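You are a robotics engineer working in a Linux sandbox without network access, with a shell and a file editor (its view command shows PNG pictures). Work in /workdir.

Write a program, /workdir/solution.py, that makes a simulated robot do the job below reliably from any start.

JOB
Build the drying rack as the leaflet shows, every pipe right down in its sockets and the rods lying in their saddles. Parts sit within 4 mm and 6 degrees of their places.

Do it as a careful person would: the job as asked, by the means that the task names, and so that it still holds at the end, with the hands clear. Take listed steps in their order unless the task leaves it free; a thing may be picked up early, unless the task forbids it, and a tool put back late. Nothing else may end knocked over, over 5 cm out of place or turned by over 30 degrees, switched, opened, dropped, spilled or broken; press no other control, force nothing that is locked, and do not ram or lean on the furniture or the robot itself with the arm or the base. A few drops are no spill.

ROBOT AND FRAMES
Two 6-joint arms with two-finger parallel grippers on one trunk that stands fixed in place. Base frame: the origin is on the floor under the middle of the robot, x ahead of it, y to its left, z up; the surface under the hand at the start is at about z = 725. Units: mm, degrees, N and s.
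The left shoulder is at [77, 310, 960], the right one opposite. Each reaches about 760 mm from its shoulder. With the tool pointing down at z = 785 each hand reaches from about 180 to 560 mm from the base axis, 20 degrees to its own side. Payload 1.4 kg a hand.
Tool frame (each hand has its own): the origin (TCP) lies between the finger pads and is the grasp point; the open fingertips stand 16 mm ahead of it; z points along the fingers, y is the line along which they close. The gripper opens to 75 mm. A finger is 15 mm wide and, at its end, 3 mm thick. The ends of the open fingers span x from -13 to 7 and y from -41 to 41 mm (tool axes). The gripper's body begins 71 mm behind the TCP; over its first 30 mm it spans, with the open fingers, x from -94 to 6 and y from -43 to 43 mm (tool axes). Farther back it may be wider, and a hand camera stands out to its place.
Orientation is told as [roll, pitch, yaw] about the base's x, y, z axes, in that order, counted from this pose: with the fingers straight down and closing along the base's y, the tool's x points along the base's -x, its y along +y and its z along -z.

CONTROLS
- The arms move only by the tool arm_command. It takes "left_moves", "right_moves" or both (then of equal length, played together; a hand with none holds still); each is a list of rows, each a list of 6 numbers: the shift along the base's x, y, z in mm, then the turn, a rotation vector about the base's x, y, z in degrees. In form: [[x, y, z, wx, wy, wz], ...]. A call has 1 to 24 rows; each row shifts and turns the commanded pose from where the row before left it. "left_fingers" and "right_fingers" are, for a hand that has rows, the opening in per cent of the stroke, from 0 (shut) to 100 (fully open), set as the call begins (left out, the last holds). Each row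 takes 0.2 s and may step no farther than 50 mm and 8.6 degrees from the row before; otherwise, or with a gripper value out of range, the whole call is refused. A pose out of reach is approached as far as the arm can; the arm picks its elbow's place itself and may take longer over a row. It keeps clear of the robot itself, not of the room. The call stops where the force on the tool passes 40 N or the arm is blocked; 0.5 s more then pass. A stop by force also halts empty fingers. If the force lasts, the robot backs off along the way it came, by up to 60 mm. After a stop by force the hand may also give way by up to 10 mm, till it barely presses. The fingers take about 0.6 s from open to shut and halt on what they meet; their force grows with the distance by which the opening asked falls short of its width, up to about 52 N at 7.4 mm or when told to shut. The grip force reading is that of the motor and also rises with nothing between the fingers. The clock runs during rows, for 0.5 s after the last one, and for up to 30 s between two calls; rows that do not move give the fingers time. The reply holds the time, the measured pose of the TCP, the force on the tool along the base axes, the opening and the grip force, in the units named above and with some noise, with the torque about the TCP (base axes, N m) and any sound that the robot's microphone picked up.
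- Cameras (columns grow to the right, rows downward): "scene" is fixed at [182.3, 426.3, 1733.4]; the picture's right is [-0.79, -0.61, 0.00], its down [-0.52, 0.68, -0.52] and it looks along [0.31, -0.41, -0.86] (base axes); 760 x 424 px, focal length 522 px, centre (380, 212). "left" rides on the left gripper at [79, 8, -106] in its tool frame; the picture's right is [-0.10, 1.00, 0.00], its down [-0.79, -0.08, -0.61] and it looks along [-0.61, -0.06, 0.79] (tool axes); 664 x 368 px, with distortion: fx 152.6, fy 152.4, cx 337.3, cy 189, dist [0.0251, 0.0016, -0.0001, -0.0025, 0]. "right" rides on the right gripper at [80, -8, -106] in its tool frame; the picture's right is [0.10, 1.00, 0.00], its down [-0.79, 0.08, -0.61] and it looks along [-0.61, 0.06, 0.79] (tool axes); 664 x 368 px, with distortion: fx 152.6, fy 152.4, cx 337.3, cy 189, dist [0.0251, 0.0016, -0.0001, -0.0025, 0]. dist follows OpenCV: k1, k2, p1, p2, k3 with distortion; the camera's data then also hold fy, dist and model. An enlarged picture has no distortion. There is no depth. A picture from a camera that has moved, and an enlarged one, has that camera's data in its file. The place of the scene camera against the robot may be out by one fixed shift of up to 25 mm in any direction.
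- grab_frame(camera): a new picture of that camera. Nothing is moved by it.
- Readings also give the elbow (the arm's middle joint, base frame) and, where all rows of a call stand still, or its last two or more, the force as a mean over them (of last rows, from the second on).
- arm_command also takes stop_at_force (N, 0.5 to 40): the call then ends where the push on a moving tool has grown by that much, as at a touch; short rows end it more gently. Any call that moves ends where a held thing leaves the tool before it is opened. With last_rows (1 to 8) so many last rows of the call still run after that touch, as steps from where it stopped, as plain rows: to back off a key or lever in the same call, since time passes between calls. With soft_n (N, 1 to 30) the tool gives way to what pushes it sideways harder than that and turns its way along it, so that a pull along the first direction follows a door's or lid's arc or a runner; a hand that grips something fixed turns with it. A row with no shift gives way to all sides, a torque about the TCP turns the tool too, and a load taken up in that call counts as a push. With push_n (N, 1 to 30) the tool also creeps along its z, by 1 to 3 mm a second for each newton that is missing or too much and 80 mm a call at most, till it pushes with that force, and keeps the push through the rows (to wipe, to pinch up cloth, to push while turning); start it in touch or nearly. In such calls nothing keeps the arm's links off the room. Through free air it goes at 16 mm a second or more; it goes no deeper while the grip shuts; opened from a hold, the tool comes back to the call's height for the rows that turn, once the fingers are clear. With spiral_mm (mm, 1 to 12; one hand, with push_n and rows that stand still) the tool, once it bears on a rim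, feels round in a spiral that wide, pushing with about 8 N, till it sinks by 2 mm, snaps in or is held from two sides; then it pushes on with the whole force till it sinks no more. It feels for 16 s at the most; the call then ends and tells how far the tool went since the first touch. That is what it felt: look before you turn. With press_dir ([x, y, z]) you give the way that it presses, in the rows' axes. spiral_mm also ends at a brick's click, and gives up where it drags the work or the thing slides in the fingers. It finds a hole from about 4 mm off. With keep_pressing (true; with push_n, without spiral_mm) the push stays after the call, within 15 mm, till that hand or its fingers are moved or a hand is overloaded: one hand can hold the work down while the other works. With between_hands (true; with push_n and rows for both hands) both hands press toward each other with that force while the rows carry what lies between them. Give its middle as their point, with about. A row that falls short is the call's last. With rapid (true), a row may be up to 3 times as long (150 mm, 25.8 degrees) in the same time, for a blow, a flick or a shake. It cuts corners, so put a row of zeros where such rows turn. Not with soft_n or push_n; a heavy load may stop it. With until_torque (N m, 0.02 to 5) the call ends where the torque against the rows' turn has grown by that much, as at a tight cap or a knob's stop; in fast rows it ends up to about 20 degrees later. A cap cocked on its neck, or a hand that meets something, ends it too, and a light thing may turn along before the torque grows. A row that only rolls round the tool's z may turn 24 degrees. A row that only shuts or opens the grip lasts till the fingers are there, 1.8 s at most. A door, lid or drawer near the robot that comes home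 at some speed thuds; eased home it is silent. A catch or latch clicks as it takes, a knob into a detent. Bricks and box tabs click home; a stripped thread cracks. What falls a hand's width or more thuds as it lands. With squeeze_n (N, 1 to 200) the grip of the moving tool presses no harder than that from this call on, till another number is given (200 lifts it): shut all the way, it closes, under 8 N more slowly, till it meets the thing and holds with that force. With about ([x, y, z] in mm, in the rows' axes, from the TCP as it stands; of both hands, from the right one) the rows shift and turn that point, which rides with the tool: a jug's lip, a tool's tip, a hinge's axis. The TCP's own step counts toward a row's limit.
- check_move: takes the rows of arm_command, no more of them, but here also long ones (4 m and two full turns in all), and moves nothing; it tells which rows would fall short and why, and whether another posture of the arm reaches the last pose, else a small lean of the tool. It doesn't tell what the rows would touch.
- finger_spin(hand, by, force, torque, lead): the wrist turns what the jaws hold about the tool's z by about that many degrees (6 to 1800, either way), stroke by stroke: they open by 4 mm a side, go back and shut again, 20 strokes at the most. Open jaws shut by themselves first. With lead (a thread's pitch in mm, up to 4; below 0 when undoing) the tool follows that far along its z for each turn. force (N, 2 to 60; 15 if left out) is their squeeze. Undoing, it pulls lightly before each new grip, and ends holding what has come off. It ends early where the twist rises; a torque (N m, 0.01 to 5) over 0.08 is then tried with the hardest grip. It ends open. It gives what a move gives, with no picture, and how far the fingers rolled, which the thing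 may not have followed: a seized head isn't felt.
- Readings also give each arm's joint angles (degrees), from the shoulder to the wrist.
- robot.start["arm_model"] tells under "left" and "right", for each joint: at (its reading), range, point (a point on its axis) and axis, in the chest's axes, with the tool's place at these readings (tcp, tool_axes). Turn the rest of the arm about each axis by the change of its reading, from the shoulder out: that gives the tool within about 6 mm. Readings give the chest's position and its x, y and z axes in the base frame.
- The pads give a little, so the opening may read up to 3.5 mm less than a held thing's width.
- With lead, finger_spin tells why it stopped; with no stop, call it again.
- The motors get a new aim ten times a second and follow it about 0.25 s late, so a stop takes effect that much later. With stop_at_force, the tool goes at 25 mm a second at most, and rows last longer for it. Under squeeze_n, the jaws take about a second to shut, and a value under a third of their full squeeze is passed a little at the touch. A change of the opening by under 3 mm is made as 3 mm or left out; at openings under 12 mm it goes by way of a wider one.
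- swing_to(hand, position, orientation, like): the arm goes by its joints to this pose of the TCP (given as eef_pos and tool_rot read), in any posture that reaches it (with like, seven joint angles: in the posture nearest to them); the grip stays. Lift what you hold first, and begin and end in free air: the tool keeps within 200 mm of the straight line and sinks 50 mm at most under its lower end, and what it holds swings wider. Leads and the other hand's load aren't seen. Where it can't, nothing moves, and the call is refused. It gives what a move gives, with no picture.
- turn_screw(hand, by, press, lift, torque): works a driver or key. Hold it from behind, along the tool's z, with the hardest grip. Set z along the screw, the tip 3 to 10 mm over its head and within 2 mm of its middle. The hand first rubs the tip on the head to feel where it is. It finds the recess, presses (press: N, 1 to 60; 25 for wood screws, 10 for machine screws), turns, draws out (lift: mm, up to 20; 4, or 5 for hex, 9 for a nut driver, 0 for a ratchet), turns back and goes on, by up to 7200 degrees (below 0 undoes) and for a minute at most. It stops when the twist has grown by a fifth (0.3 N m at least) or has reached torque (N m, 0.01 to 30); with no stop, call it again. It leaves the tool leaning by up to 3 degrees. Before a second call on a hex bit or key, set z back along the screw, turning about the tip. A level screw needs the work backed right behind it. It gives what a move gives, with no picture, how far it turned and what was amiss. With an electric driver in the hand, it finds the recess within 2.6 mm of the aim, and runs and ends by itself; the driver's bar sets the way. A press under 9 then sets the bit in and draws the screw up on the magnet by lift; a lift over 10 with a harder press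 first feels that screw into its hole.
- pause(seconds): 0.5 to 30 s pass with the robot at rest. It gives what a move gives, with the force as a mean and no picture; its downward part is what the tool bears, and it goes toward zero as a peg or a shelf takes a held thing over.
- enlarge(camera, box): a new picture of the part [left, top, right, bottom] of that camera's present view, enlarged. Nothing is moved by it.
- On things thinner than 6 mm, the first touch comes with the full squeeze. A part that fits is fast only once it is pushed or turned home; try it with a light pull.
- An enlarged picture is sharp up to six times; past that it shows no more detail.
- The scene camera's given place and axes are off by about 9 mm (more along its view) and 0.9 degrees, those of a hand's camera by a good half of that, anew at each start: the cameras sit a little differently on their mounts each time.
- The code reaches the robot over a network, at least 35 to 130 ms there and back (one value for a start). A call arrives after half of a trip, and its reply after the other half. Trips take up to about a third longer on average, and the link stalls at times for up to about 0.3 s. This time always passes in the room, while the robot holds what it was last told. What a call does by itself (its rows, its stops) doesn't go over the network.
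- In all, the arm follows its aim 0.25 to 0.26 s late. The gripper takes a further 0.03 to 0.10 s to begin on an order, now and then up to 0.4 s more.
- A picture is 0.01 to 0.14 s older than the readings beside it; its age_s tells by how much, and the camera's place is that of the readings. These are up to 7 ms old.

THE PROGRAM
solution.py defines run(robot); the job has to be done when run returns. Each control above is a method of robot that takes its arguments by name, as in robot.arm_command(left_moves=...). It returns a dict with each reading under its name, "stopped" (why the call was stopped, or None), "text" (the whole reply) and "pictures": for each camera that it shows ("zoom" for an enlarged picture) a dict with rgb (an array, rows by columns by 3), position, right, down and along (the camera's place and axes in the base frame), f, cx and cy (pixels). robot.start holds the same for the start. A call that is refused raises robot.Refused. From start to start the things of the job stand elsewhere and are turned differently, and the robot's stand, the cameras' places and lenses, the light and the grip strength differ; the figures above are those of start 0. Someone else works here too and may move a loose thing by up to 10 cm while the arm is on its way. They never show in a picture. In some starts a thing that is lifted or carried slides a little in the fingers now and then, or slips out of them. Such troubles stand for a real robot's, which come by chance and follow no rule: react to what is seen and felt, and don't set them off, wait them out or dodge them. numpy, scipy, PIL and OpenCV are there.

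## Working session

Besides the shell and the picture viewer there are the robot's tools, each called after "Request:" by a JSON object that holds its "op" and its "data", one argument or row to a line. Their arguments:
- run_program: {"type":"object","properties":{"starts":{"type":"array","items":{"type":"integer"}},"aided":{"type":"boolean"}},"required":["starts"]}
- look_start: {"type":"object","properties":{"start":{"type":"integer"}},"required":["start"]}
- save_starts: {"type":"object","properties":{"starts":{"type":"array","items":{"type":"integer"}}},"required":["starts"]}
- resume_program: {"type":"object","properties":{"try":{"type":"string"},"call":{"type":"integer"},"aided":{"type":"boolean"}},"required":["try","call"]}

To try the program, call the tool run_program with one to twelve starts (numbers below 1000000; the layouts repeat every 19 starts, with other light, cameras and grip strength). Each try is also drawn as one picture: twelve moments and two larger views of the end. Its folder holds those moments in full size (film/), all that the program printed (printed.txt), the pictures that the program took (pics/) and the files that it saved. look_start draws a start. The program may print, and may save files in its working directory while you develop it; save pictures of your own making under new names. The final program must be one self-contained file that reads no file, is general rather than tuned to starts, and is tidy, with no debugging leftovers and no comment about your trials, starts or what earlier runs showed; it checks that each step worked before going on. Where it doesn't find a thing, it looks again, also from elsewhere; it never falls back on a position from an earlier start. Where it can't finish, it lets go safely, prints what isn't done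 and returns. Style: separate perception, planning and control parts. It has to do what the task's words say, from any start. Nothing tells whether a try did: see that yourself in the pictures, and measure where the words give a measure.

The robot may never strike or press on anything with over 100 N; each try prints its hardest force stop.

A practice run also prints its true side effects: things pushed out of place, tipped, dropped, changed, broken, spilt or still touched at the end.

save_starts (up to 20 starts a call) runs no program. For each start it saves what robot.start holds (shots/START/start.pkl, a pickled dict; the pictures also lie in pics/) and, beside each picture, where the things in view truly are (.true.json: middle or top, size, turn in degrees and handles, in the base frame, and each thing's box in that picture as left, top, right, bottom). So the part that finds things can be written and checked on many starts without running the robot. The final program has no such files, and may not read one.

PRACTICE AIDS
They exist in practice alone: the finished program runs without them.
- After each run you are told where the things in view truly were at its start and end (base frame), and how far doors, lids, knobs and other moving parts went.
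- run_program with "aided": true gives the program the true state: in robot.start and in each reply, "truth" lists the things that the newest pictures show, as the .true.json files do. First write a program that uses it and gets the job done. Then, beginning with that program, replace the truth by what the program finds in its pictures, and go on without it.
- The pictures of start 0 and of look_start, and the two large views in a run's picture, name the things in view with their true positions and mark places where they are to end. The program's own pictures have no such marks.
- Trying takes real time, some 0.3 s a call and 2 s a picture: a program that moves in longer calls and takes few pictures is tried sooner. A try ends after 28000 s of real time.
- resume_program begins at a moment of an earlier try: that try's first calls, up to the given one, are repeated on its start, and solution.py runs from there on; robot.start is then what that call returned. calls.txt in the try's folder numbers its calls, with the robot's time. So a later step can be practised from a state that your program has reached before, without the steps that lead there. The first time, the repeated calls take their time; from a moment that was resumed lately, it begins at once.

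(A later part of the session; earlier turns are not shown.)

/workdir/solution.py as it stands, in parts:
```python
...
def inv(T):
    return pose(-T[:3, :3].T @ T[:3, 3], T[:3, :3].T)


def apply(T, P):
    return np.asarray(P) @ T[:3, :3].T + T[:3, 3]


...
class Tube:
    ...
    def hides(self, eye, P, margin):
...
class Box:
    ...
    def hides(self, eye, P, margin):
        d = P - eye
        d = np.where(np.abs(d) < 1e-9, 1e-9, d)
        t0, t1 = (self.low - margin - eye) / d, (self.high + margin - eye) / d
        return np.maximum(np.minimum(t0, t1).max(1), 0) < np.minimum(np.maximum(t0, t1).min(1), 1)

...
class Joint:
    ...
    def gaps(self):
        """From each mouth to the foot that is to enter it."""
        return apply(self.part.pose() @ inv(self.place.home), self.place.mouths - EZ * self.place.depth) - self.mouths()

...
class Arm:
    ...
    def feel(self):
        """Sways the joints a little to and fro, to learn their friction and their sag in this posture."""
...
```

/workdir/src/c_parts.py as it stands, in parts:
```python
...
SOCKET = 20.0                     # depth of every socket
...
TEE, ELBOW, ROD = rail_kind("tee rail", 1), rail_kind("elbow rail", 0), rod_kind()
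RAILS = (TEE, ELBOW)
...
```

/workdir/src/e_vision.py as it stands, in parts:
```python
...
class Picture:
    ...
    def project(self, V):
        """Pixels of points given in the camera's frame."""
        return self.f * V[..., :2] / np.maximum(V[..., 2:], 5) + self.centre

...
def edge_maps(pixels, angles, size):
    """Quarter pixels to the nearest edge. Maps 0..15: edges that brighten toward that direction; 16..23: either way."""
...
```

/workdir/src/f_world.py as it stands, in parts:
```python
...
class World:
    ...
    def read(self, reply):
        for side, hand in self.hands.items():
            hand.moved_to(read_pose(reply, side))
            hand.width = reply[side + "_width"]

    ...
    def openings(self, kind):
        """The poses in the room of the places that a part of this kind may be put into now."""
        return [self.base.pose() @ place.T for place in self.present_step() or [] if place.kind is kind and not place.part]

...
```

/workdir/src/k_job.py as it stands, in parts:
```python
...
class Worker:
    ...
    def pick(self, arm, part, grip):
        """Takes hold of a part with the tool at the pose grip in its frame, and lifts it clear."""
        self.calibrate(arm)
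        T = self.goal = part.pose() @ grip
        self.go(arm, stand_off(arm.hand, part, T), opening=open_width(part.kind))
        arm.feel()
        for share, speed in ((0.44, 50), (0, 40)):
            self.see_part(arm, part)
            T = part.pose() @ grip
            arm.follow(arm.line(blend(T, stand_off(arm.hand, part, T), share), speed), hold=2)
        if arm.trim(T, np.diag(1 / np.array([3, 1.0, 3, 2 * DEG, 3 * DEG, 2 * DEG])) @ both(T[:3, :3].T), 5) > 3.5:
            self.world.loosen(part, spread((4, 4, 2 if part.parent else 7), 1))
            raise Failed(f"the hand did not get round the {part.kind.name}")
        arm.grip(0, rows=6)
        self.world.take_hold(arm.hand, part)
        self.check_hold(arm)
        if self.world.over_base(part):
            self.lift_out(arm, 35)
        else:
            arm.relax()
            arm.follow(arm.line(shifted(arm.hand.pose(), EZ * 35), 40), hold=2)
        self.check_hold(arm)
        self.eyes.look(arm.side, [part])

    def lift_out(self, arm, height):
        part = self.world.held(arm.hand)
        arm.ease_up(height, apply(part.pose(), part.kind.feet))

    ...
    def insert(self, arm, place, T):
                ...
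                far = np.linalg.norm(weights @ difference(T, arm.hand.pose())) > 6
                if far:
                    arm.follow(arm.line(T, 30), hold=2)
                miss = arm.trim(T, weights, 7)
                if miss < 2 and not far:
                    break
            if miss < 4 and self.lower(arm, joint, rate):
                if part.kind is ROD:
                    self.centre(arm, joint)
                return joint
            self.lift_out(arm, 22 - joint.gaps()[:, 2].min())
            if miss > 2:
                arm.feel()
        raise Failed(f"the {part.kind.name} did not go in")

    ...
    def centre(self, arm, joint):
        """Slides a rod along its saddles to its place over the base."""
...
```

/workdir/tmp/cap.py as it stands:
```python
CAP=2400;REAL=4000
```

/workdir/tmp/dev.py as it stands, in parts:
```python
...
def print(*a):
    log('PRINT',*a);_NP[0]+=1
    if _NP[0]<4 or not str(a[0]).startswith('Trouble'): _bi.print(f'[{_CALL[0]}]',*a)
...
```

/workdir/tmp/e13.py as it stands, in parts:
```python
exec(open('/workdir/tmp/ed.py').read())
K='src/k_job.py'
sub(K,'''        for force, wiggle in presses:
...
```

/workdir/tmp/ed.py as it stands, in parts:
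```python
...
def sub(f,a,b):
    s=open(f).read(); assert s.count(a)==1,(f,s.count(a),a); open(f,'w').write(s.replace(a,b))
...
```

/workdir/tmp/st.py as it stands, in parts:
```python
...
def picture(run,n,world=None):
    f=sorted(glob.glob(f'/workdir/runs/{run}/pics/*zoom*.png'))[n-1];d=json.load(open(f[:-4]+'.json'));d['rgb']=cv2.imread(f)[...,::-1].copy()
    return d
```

```bash
cd /workdir; cat src/j_control.py; cat tmp/dev.py
```

```text
# ======================================================================================
# Control: moves one arm by joint targets, making up for the joints' friction and softness.
# ======================================================================================

class Stopped(Exception):
    """The robot cut a move short."""


class Arm:
    STIFFNESS = np.array([80, 80, 80, 10, 10, 10]) * 1000.0       # N mm per radian
    FRICTION = np.array([0.35, 1.3, 1.0, 0.85, 0.6, 0.6]) * DEG   # how far an aim must lead its joint to move it
    GRAIN = np.array([0.1, 0.14, 0.25, 0.04, 0.03, 0.06]) * DEG   # scatter of a joint's smallest steps
    KICK = np.array([0.92, 1.7, 1.4, 1.15, 1.35, 1.3])            # the least pulse that moves a joint, over its friction
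    KICK_GAIN = np.array([0.5, 0.3, 0.8, 0.7, 1.3, 0.8])

    def __init__(self, robot, hand):
        self.robot, self.hand, self.side, self.kin = robot, hand, hand.side, hand.kin
        self.aim, self.friction, self.kick = hand.q.copy(), self.FRICTION, np.tile(self.KICK, (2, 1))
        self.reply = robot.start

    def take(self, reply):
        self.reply = reply
        self.hand.world.read(reply)

    def send(self, aims, opening=None, **options):
        """Plays joint aims, one a row; steps that are too long are split."""
        rows = []
        for aim in np.clip(aims, *(self.kin.limits + (DEG, -DEG)).T):
            step = difference(self.kin.tool(aim), self.kin.tool(self.aim))
            n = int(max(np.linalg.norm(step[:3]) / 44, np.linalg.norm(step[3:]) / (7.8 * DEG))) + 1
            for q in np.linspace(self.aim, aim, n + 1)[1:]:
                step, self.aim = difference(self.kin.tool(q), self.kin.tool(self.aim)), q
                rows.append([float(v) for v in np.r_[step[:3], step[3:] / DEG]])
        if opening is not None:
            options[self.side + "_fingers"] = float(np.clip(100 * opening / STROKE, 0, 100))
        for i in range(0, len(rows), 24):
            try:
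                reply = self.robot.arm_command(**{self.side + "_moves": rows[i:i + 24]}, **options)
                self.take(reply)
                trouble = reply["stopped"] or "out of reach" in reply["text"] and "a pose was out of reach"
            except self.robot.Refused as refusal:
                trouble = f"a move was refused: {refusal}"
            if trouble:
                self.aim = self.hand.q.copy()
                raise Stopped(trouble)

    def follow(self, path, hold=1, **options):
        """Goes through joint readings, one a row."""
        steps = np.diff([self.hand.q] + list(path), axis=0)
        aims = list(path + self.friction * np.sign(steps) * (np.abs(steps) > 0.03 * DEG))
        self.send(aims + aims[-1:] * hold, **options)

    def travel(self, corners, speed=170.0, **options):
        """Goes through corners in joint space, easing off and on, and learns from where the joints come to rest."""
        fine = np.array([corners[0]] + between(corners, self.hand, 2.0))
        rows = int(len(fine) * 2.0 / (speed * 0.2) * 1.25) + 2
        t = np.linspace(0, 1, rows + 1)[1:]
        t = t - 0.6 * np.sin(2 * np.pi * t) / (2 * np.pi)
        self.follow(fine[np.rint(t * (len(fine) - 1)).astype(int)], hold=2, **options)
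        lag = self.aim - self.hand.q
        self.aim = self.hand.q + np.where(np.abs(lag) < 1.7 * self.friction, lag, 1.2 * np.sign(lag) * self.friction)

    def line(self, T, speed=100.0):
        """Joint readings along the straight way to the tool pose T."""
        start = self.hand.pose()
        d = difference(T, start)
        n = int(max(np.linalg.norm(d[:3]), np.linalg.norm(d[3:]) * 250) / (speed * 0.2)) + 1
        return np.array([self.hand.joints_for(blend(start, T, (i + 1) / n)) for i in range(n)])

    def feel(self):
        """Sways the joints a little to and fro, to learn their friction and their sag in this posture."""
        signs, q = np.array([1, 1, -1, 1, 1, 1]), self.hand.q.copy()
        swing = signs * (self.friction + np.array([0.35, 0.7, 0.9, 0.7, 0.7, 0.7]) * DEG)
        lags = []
        for shares in ((0.5, 1, 1, 0, -0.6, -0.85, -1, -1), (0, 0.6, 0.85, 1, 1)):
            self.send([q + share * swing for share in shares])
            lags.append(self.aim - self.hand.q)
        self.friction = np.clip(signs * (lags[1] - lags[0]) / 2, 0.6 * self.FRICTION, 1.7 * self.FRICTION)
        self.aim = self.aim - np.mean(lags, 0)
        self.kick = np.tile(self.KICK, (2, 1))

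    def trim(self, T, weights, tries=12):
        """Brings the tool so close to T that its nudge from there, times weights, is shorter than 1; returns that length.

        Joints stick and then jump, so each try moves only those that are worth it, by a short pulse.
        """
        for left in range(tries, -1, -1):
            miss = weights @ difference(T, self.hand.pose())
            if np.linalg.norm(miss) < 1 or not left:
                return np.linalg.norm(miss)
            self.pulse(self.cheapest_step(weights @ self.kin.jacobian(self.hand.q + self.hand.offsets), miss))

    def cheapest_step(self, J, miss):
        """The joint step that is expected to leave the least of the miss, given how coarsely each joint steps."""
        effect, best = (J * J).sum(0), (np.inf, None)
        for used in itertools.product((0, 1), repeat=6):
            A = J * used
            step = np.linalg.solve(A.T @ A + np.diag(0.06 * effect + 1e-6), A.T @ miss)
            left = ((miss - A @ step) ** 2).sum() + effect @ (0.06 * step ** 2 + used * self.GRAIN ** 2)
            if any(used) and left < best[0]:
                best = left, step
        return best[1] / max(1, np.abs(best[1]).max() / DEG)

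    def pulse(self, step):
        """Moves joints by small steps: the aim leaps past their friction and falls back to where they are to rest."""
        rest, up = self.hand.q + step, (step > 0).astype(int)
        leap = rest + np.sign(step) * self.kick[up, range(6)] * self.friction + step * self.KICK_GAIN
        early = np.r_[leap[0], rest[1:]]
        self.send([early] * (2 if step[0] else 1) + [leap, rest, rest])
        short = rest - self.hand.q
        change = np.clip(0.35 * np.sign(step) * short, -0.07 * DEG, 0.07 * DEG) * (1 + self.KICK_GAIN) / self.friction
        self.kick[up, range(6)] += change
        self.kick = np.clip(self.kick, 0.75 * self.KICK, 1.4 * self.KICK)
        self.aim = self.aim - np.where((step == 0) & (np.abs(short) > 0.2 * DEG), 0.6 * short, 0)

    def dip(self, angle):
        """Lowers or raises the tool by the shoulder joint alone, which makes its way exactly known."""
        aims = np.tile(self.hand.q, (5, 1))
        aims[:, 1] += np.sign(angle) * self.friction[1] + angle * np.array([0.3, 0.65, 1, 1, 1])
        self.send(aims)

    def grip(self, opening, rows=4, **options):
        self.send([self.aim] * rows, opening, **options)

    def relax(self):
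        self.send([(self.aim + self.hand.q) / 2, self.hand.q])

    def press(self, force, point, wiggle=()):
        """Presses down with a force through a point of the room, while the aims make the excursions in wiggle."""
        q, lever = self.hand.q, point - self.hand.pose()[:3, 3]
        torque = self.kin.jacobian(q + self.hand.offsets).T @ np.r_[-EZ, cross(EZ, lever)] * force
        aim = q + torque / self.STIFFNESS + np.sign(torque) * self.friction * (0, 1, 0, 0, 0, 0)
        try:
            self.send([(self.aim + aim) / 2, aim, *[aim + excursion for excursion in wiggle], aim])
        except Stopped as stop:
            if "blocked" not in str(stop):
                raise

    def ease_up(self, height, feet):
        """Lifts so that nothing binds in a socket: the joints shiver all the while, first give way to the socket, and
        then rise in stages, each of which makes up for what the last fell short. A part with feet is levelled first,
        and is stirred round while a pipe that clings to it can still fall back into its own socket."""
        self.relax()
        self.send([self.aim + excursion for excursion in self.shiver()[:6]] + [self.aim])
        self.relax()
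        start, q, lead = self.hand.pose(), self.hand.q, np.zeros(6)
        for rise in [rise for rise in (4, 8, 13, 21) if rise < height - 3] + [max(height, 0)]:
            T = lifted(start, feet, rise)
            goal = self.hand.joints_for(T)
            aim = goal + lead + np.clip((goal - q) / (0.05 * DEG), -1, 1) * self.friction * 0.8
            self.send([aim + excursion for excursion in self.shiver()[:2]] + [aim])
            lead += 0.6 * (goal - self.hand.q)
            if len(feet) and rise in (8, 13):
                ring = [shifted(T, rot(EZ * k * np.pi / 4) @ EX * 3) for k in range(10)] + [T]
                self.follow([self.hand.joints_for(X) for X in ring], hold=0)

    def shiver(self):
        """A wiggle that shakes the joints free of their friction."""
        return [(-1) ** k * self.friction * (0.9, 1.05, -1.05, 2, 2, 2) for k in range(10)]

    def rock(self, point, angle):
        """A wiggle that leans the tool round and round about a point."""
        T = pose(-point) @ self.hand.pose()
        leans = [rot(EZ * k * np.pi / 4) @ EX * angle * min(k + 1, 4, 16 - k) / 4 for k in range(16)]
        return [self.hand.joints_for(pose(point, rot(lean)) @ T) - self.hand.q for lean in leans]




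# ---------------- development wrappers ----------------
import pickle, os as _os, resource as _res, time as _time, traceback as _tb, builtins as _bi
np.set_printoptions(precision=1,suppress=True,linewidth=250)
U6=np.r_[1,1,1,DEG,DEG,DEG]
_LOG=open('log.txt','w');_W=[None];_PICS=[];_N=[0];_CALL=[0,0.]
def log(*a): _bi.print(f'[{_CALL[0]} {_CALL[1]:.0f}s]',*a,file=_LOG,flush=True)
_NP=[0]
def print(*a):
    log('PRINT',*a);_NP[0]+=1
    if _NP[0]<4 or not str(a[0]).startswith('Trouble'): _bi.print(f'[{_CALL[0]}]',*a)
def _name(w,b): return b.kind.name+'#%d'%w.nodes.index(b) if b.kind else 'base' if b is w.base else 'fingers' if isinstance(b.parent,Hand) else 'block' if b is w.block else 'trial'
def _flush():
    while _PICS:
        p=_PICS.pop(); cv2.imwrite(f'v{p.n:03d}.jpg',p.im[...,::-1],[cv2.IMWRITE_JPEG_QUALITY,80])
def _wrap(cls,name,before=None,after=None):
    f=getattr(cls,name)
    def g(self,*a,**k):
        if before: before(self,*a,**k)
        r=f(self,*a,**k)
        if after: after(r,self,*a,**k)
        return r
    setattr(cls,name,g)
def _taken(p,self,*a,**k): _flush();_N[0]+=1;p.n=_N[0];p.im=p.rgb.copy();_PICS.append(p)
_wrap(Eyes,'take',None,_taken)
def _fitted(f,self,picture,body,doubt=None):
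    nm=_name(self.world,body)
    if nm=='trial' or f.count==0: return
    C=self.world.cameras[picture.name].pose(); d=both(C[:3,:3])@difference(f.T,f.guess)/U6
    log(f'   v{picture.n} {picture.name[0]} f{picture.f:.0f} {nm}{"?" if doubt is not None else ""} s{f.score:.2f} w{f.weakest:.2f} n{f.count} sh{f.share:.2f} z{np.linalg.norm(f.z):.1f} d{d}')
    if doubt is None:
        for u in picture.project(f.samples(f.guess,spacing=12)[0]+f.guess[:3,3]): cv2.circle(picture.im,(int(u[0]*8),int(u[1]*8)),5,(255,255,0),-1,cv2.LINE_AA,3)
_wrap(Eyes,'fit',None,_fitted)
def _acc(self,f,body):
    for u in f.picture.project(f.samples(f.T,spacing=7)[0]+f.T[:3,3]): cv2.circle(f.picture.im,(int(u[0]*8),int(u[1]*8)),5,(255,0,255),-1,cv2.LINE_AA,3)
    if not body.seen_from: log(f'   v{f.picture.n} NEW',_name(self.world,body),f's{f.score:.2f} w{f.weakest:.2f}',(self.world.cameras[f.picture.name].pose()@f.T)[:3,3])
_wrap(Eyes,'accept',_acc)
_wrap(World,'forget',lambda w,b:log('   FORGET',_name(w,b),b.pose()[:3,3]) if b.kind or b.seen_from else None)
_wrap(Worker,'search',lambda s,k,n:log('SEARCH',k.name,n));_wrap(Worker,'confirm',lambda s,p:log('CONFIRM?',_name(s.world,p),p.pose()[:3,3],p.pose()[:3,2]),lambda r,s,p:log('CONFIRMED',r,p.pose()[:3,3],p.pose()[:3,2],p.pose()[:3,0]));_wrap(Arm,'ease_up',lambda s,h,f:log('  EASEUP',round(h),f[:,2]))
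_wrap(Worker,'survey',lambda s,*a:log('SURVEY',a),lambda r,s,*a:log('SURVEYED',[(_name(s.world,b),len(b.seen_from),*b.pose()[:3,3].round().astype(int).tolist()) for b in s.world.things],'ends',s.world.right_end,s.world.back_end))
_lean=lambda T:round(np.degrees(np.arccos(-T[2,2])))
_wrap(Worker,'pick',lambda s,arm,part,T:log('PICK',arm.side,_name(s.world,part),part.pose()[:3,3],'lean',_lean(part.pose()@T),'grip',inv(T)[:3,3],'seated' if part.parent else ''),lambda r,s,arm,part,T:log('  picked w',arm.hand.width,part.T[:3,3]))
_wrap(Worker,'insert',lambda s,arm,place,T:log('INSERT',arm.side,place.kind.name,place.T[:3,3],(s.world.base.pose()@place.T)[:3,3]))
_wrap(Worker,'lower',lambda s,arm,j,rate:log('  LOWER lean',_lean(arm.hand.pose()),j.gaps().ravel(),j.part.T[:3,3]),lambda r,s,arm,j,rate:log('  ->',r,j.gaps().ravel(),arm.reply[arm.side+'_force']))
_wrap(Arm,'trim',lambda s,T,W,*a:setattr(s,'_m',(np.linalg.norm(W@difference(T,s.hand.pose())),_CALL[0])),lambda r,s,T,W,*a:log(f'  trim {s._m[0]:.1f} -> {np.linalg.norm(W@difference(T,s.hand.pose())):.1f} in',_CALL[0]-s._m[1]))
_wrap(Arm,'pulse',lambda s,step:setattr(s,'_q',s.hand.q.copy()),lambda r,s,step:log('      pulse',np.array2string(step/DEG,precision=2),np.array2string((s.hand.q-s._q)/DEG,precision=2),s.hand.pose()[:3,3],s.reply[s.side+'_force']))
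_MOT=[]
_wrap(Arm,'take',None,lambda r,s,reply:_MOT.append(np.r_[_CALL[0],s.side=='left',s.aim,s.hand.q,reply[s.side+'_force'],reply[s.side+'_torque'],reply.get(s.side+'_mean force',[np.nan]*3)]))
_wrap(Arm,'dip',None,lambda r,s,a:log('  dipped',s.hand.pose()[:3,3],s.reply[s.side+'_force']))
_wrap(Job,'recover',lambda s,t:log('RECOVER',repr(t),''.join(_tb.format_tb(t.__traceback__)[-4:]).replace('\n',' ')[-500:]))
class _Robot:
    def __init__(self,r): self._r=r;self.start=r.start;self.Refused=r.Refused
    def __getattr__(self,n):
        def f(**k):
            if _CALL[1]>globals().get('CAP',3000) or _time.time()-_T0>globals().get('REAL',3300): raise KeyError('cap')
            r=getattr(self._r,n)(**k);_CALL[0]+=1;_CALL[1]=r.get('time_s',_CALL[1])
            for l in r['text'].split('\n'):
                if l and n=='arm_command' and not l.startswith(('time_s','left_','right_','chest','left joints allow','right joints allow')): log('TEXT',l[:200])
            if r.get('stopped'): log('STOPPED',r['text'][:400].replace('\n',' '))
            elif 'sound' in r['text'] or 'hear' in r['text']: log('SOUND',[l for l in r['text'].split('\n') if 'sound' in l or 'hear' in l])
            return r
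        return f

def _known():
    g={k:v for k,v in globals().items() if isinstance(v,(type,Kind,Shape)) and not k.startswith('_') and getattr(v,'__module__',__name__)==__name__}
    for k in ('LONG','SHORT','TEE','ELBOW','ROD'):
        g[k+'.shape']=globals()[k].shape
    g['cradle']=ROD.rests[0].holder;g['robot']=_W[0];g['way_out']=way_out
    return g
class _P(pickle.Pickler):
    def persistent_id(self,o):
        if isinstance(o,np.ndarray) and o.dtype==np.uint8 and o.ndim==3: return 'rgb %d %d'%o.shape[:2]
        return self.ids.get(id(o))
class _U(pickle.Unpickler):
    def persistent_load(self,k): return np.zeros((*map(int,k.split()[1:]),3),np.uint8) if k.startswith('rgb ') else _known()[k]
_JOB=[None]
def _save(*a,**k):
    with open(f's{_CALL[0]}.pkl','wb') as f:
        p=_P(f);p.ids={id(v):k for k,v in _known().items()};p.dump((_JOB[0],_CALL,_N))
def _load(path):
    job,c,n=_U(open(path,'rb')).load();_CALL[:]=c;_N[:]=n;_JOB[0]=job
    return job
_wrap(Job,'__init__',lambda s,r:_JOB.__setitem__(0,s))
_wrap(Job,'fetch',_save);_wrap(Job,'fit',_save)
_wrap(Arm,'press',None,lambda r,s,F,p,w=():log('  pressed',F,len(w),s.hand.pose()[:3,3],s.reply[s.side+'_force']))
_wrap(Arm,'feel',lambda s:setattr(s,'_a',s.aim-s.hand.q),lambda r,s:log('  felt',np.array2string(s.friction/DEG,precision=2)))
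_wrap(World,'settle',lambda w,p:log('    settle',p.kind.name,(difference(p.part.T,p.home)/U6)[:3]))
_wrap(Job,'seen_seated',None,lambda r,s,n,pl:log('  SEATED',n,''.join(str(x)[0] for x in r),*[(difference(p.part.T,p.home)/U6)[:5] for p in pl[-2:] if p.part]))
_wrap(Worker,'centre',lambda s,a,j:log('  CENTRE',(difference(inv(s.world.base.pose())@j.part.pose(),j.place.home)/U6)[:3]),lambda r,s,a,j:log('  centred',(difference(inv(s.world.base.pose())@j.part.pose(),j.place.home)/U6)[:3]))
_wrap(Arm,'ease_up',lambda s,h,f:setattr(s,'_T',s.hand.pose()),lambda r,s,h,f:log('  eased',difference(s.hand.pose(),s._T)/U6))
_wrap(Job,'check_pipes',lambda s,p:log('CHECKPIPES'));_wrap(Joint,'askew',None,lambda r,s:log('    gaps',s.gaps().ravel()))
_wrap(Worker,'set_down',lambda s,a:log('SETDOWN'))
_run=run;_T0=_time.time()
def run(robot):
    import threading;_t=threading.Timer(globals().get('REAL',3300)+120,lambda:(log('WATCHDOG'),_os._exit(1)));_t.daemon=True;_t.start()
    _W[0]=_Robot(robot)
    try:
        if 'RESUME' in globals(): globals().get('experiment',lambda j:j.run())(_load('/workdir/runs/'+RESUME))
        else: _run(_W[0])
    except Exception:
        log(_tb.format_exc());_bi.print(_tb.format_exc()[-150:])
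    finally:
        _t.cancel();np.save('mot.npy',np.array(_MOT));_flush();log('END cpu',round(_time.process_time()),'MB',_res.getrusage(0).ru_maxrss//1024,'real',round(_time.time()-_T0))
```

```bash
cd /workdir; grep -n "class Place" -A22 src/*.py | head -50; awk 'length>125{print FILENAME":"FNR": "length}' src/*.py
```

```text
src/c_parts.py:145:class Place:
src/c_parts.py-146-    """Where a part belongs, in the base's frame: its pose, the points at which it enters what carries it,
src/c_parts.py-147-    the places of those carriers (None is the base), and how deep it goes in."""
src/c_parts.py-148-
src/c_parts.py-149-    def __init__(self, kind, T, mouths, carriers, depth):
src/c_parts.py-150-        self.kind, self.T, self.mouths, self.carriers, self.depth = kind, T, np.array(mouths, float), carriers, depth
src/c_parts.py-151-        self.part, self.home, self.strict = None, T, False
src/c_parts.py-152-
src/c_parts.py-153-    def holds(self, T):
src/c_parts.py-154-        """Whether a part at T sits in this place, as nearly as a picture can tell."""
src/c_parts.py-155-        miss = difference(T, self.home)
src/c_parts.py-156-        tilt = turn_between(T[:3, 2], self.home[:3, 2]) if self.kind.spins else miss[3:]
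src/c_parts.py-157-        return bool((np.abs(miss[:3]) < (3.2 if self.strict else 5, 5, 5)).all() and np.linalg.norm(tilt) < 5 * DEG)
src/c_parts.py-158-
src/c_parts.py-159-
src/c_parts.py-160-def rack_steps():
src/c_parts.py-161-    """The leaflet's steps, each a list of places."""
src/c_parts.py-162-    xs, ys = (-CORNER_X, CORNER_X), (-CORNER_Y, CORNER_Y)
src/c_parts.py-163-    steps, floor, rails = [], BOARD, {x: None for x in xs}
src/c_parts.py-164-    for pipe, rail in ((LONG, TEE), (SHORT, ELBOW)):
src/c_parts.py-165-        top = floor + 2 * pipe.half
src/c_parts.py-166-        bar = top - SOCKET + RAIL_AXIS
src/c_parts.py-167-        pipes = {(x, y): Place(pipe, pose((x, y, floor + pipe.half)), [(x, y, floor + SOCKET)], [rails[x]], SOCKET)
src/e_vision.py:277: 126
src/e_vision.py:286: 126
src/e_vision.py:295: 126
src/f_world.py:192: 127
```

```bash
cd /workdir; python3 - <<'E'
exec(open('/workdir/tmp/ed.py').read())
import os
print(open('/workdir/tmp/ed.py').read())
E
sed -n '275,297p' src/e_vision.py; sed -n '190,194p' src/f_world.py
```

```text
import os; os.chdir('/workdir')
def sub(f,a,b):
    s=open(f).read(); assert s.count(a)==1,(f,s.count(a),a); open(f,'w').write(s.replace(a,b))
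def cut(f,a,b,new):
    s=open(f).read(); i=s.index(a); j=s.index(b,i); open(f,'w').write(s[:i]+new+s[j:])

        at, angle = self.cast(camera[:3, 3] + rays[down], cross(normal[down], camera[:3, 2]), normal[down])
        inside = (at >= 0).all(1) & (at < self.SIZE).all(1)
        self.miss = np.minimum(edge_maps(at[inside], angle[inside], self.SIZE) * np.float32(25 * self.PITCH / tolerance), 100)
        self.miss = self.miss.astype(np.uint8)
        self.miss[:, ~self.shown(np.stack(np.meshgrid(*map(np.arange, self.SIZE)), -1))] = 70

    def mask(self, blockers):
        """Ignores the edges of these things, each a shape, its pose in the camera's frame and a margin."""
        cells = np.stack(np.meshgrid(*[np.arange(0.5, n, 2) for n in self.SIZE]), -1)
        shown, hidden = self.shown(cells), np.zeros(cells.shape[:2], bool)
        V = apply(inv(self.camera), self.point(cells[shown]))
        hidden[shown] = np.any([shape.hides(inv(T)[:3, 3], apply(inv(T), V), margin + 2) for shape, T, margin in blockers], 0)
        self.miss[:, hidden.repeat(2, 0).repeat(2, 1)] = 70

    def point(self, cell):
        xy = self.LOW + cell * self.PITCH
        return np.concatenate([xy, np.full(xy.shape[:-1] + (1,), self.height)], -1)

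    def shown(self, cells):
        V = apply(inv(self.camera), self.point(cells))
        return (np.abs(self.picture.project(V) - self.picture.size / 2) < self.picture.size / 2 - 2).all(-1) & (V[..., 2] > 5)

    def cast(self, P, tangent, inward):
    def overlapped(self, kind, T, skip=()):
        """Whether a part at T would lie inside the table or inside something that is known, other than its sockets."""
        if any((np.abs(T - X)[:3, 3] < (6, 6, SOCKET)).all() and abs(T[:3, 2] @ X[:3, 2]) > 0.98 for X in self.openings(kind)):
            return False
        P, least = apply(T, 0.85 * kind.balls[:, :3]), 0.4 * kind.balls[:, 3]
```

```bash
cd /workdir; python3 - <<'E'
exec(open('/workdir/tmp/ed.py').read())
sub('src/c_parts.py',"self.part, self.home, self.strict = None, T, False","self.part, self.home, self.strict, self.misses = None, T, False, 0")
sub('src/k_job.py',"""        arm.feel()
        for aside in self.ASIDES[:1 if part.kind in RAILS else None] * ((2.5, 1.5) if part.kind is ROD else 1):
            world.loosen""","""        miss = np.inf
        for _ in range(1 if part.kind in RAILS else len(self.ASIDES)):
            if miss > 2:
                arm.feel()
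            aside = self.ASIDES[place.misses % len(self.ASIDES)] * ((2.5, 1.5) if part.kind is ROD else 1)
            world.loosen""")
sub('src/k_job.py',"""                    self.centre(arm, joint)
                return joint
            self.lift_out(arm, 22 - joint.gaps()[:, 2].min())
            if miss > 2:
                arm.feel()
""","""                    self.centre(arm, joint)
                place.misses = 0
                return joint
            place.misses += 1
            self.lift_out(arm, 22 - joint.gaps()[:, 2].min())
""")
sub('src/e_vision.py',"""        self.miss = np.minimum(edge_maps(at[inside], angle[inside], self.SIZE) * np.float32(25 * self.PITCH / tolerance), 100)
        self.miss = self.miss.astype(np.uint8)
""","""        distances = edge_maps(at[inside], angle[inside], self.SIZE)
        self.miss = np.minimum(distances * np.float32(25 * self.PITCH / tolerance), 100).astype(np.uint8)
""")
sub('src/e_vision.py',"""        hidden[shown] = np.any([shape.hides(inv(T)[:3, 3], apply(inv(T), V), margin + 2) for shape, T, margin in blockers], 0)
""","""        for shape, T, margin in blockers:
            hidden[shown] |= shape.hides(inv(T)[:3, 3], apply(inv(T), V), margin + 2)
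""")
sub('src/e_vision.py',"""        return (np.abs(self.picture.project(V) - self.picture.size / 2) < self.picture.size / 2 - 2).all(-1) & (V[..., 2] > 5)
""","""        middle = self.picture.size / 2
        return (np.abs(self.picture.project(V) - middle) < middle - 2).all(-1) & (V[..., 2] > 5)
""")
sub('src/f_world.py',"""        if any((np.abs(T - X)[:3, 3] < (6, 6, SOCKET)).all() and abs(T[:3, 2] @ X[:3, 2]) > 0.98 for X in self.openings(kind)):
            return False
""","""        for X in self.openings(kind):
            if (np.abs(T - X)[:3, 3] < (6, 6, SOCKET)).all() and abs(T[:3, 2] @ X[:3, 2]) > 0.98:
                return False
""")
E
echo 'CAP=2400;REAL=2750' > tmp/cap.py; ./build.sh tmp/dev.py tmp/cap.py; grep -n "\.mask(" -B3 -A3 src/*.py | head -30; python3 -m pyflakes solution.py 2>/dev/null | head
```

```text
2542 solution.py
src/g_eyes.py-207-            searches += [(kind.rests[0], height, [(close, 3)]) for height in [TABLE + 50] + [T[2, 3] for T in places[:1]]]
src/g_eyes.py-208-        for rest, height, areas in searches:
src/g_eyes.py-209-            sweep = self.sweep(picture, height, 6)
src/g_eyes.py:210:            sweep.mask(blockers)
src/g_eyes.py-211-            for T in itertools.chain(*[sweep.poses(kind.shape, rest.T, rest.period, *area) for area in areas]):
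src/g_eyes.py-212-                if all(np.abs((T - X)[:3] * (15, 15, 15, 1)).max() > 5 for X in poses):
src/g_eyes.py-213-                    poses.append(T)
```

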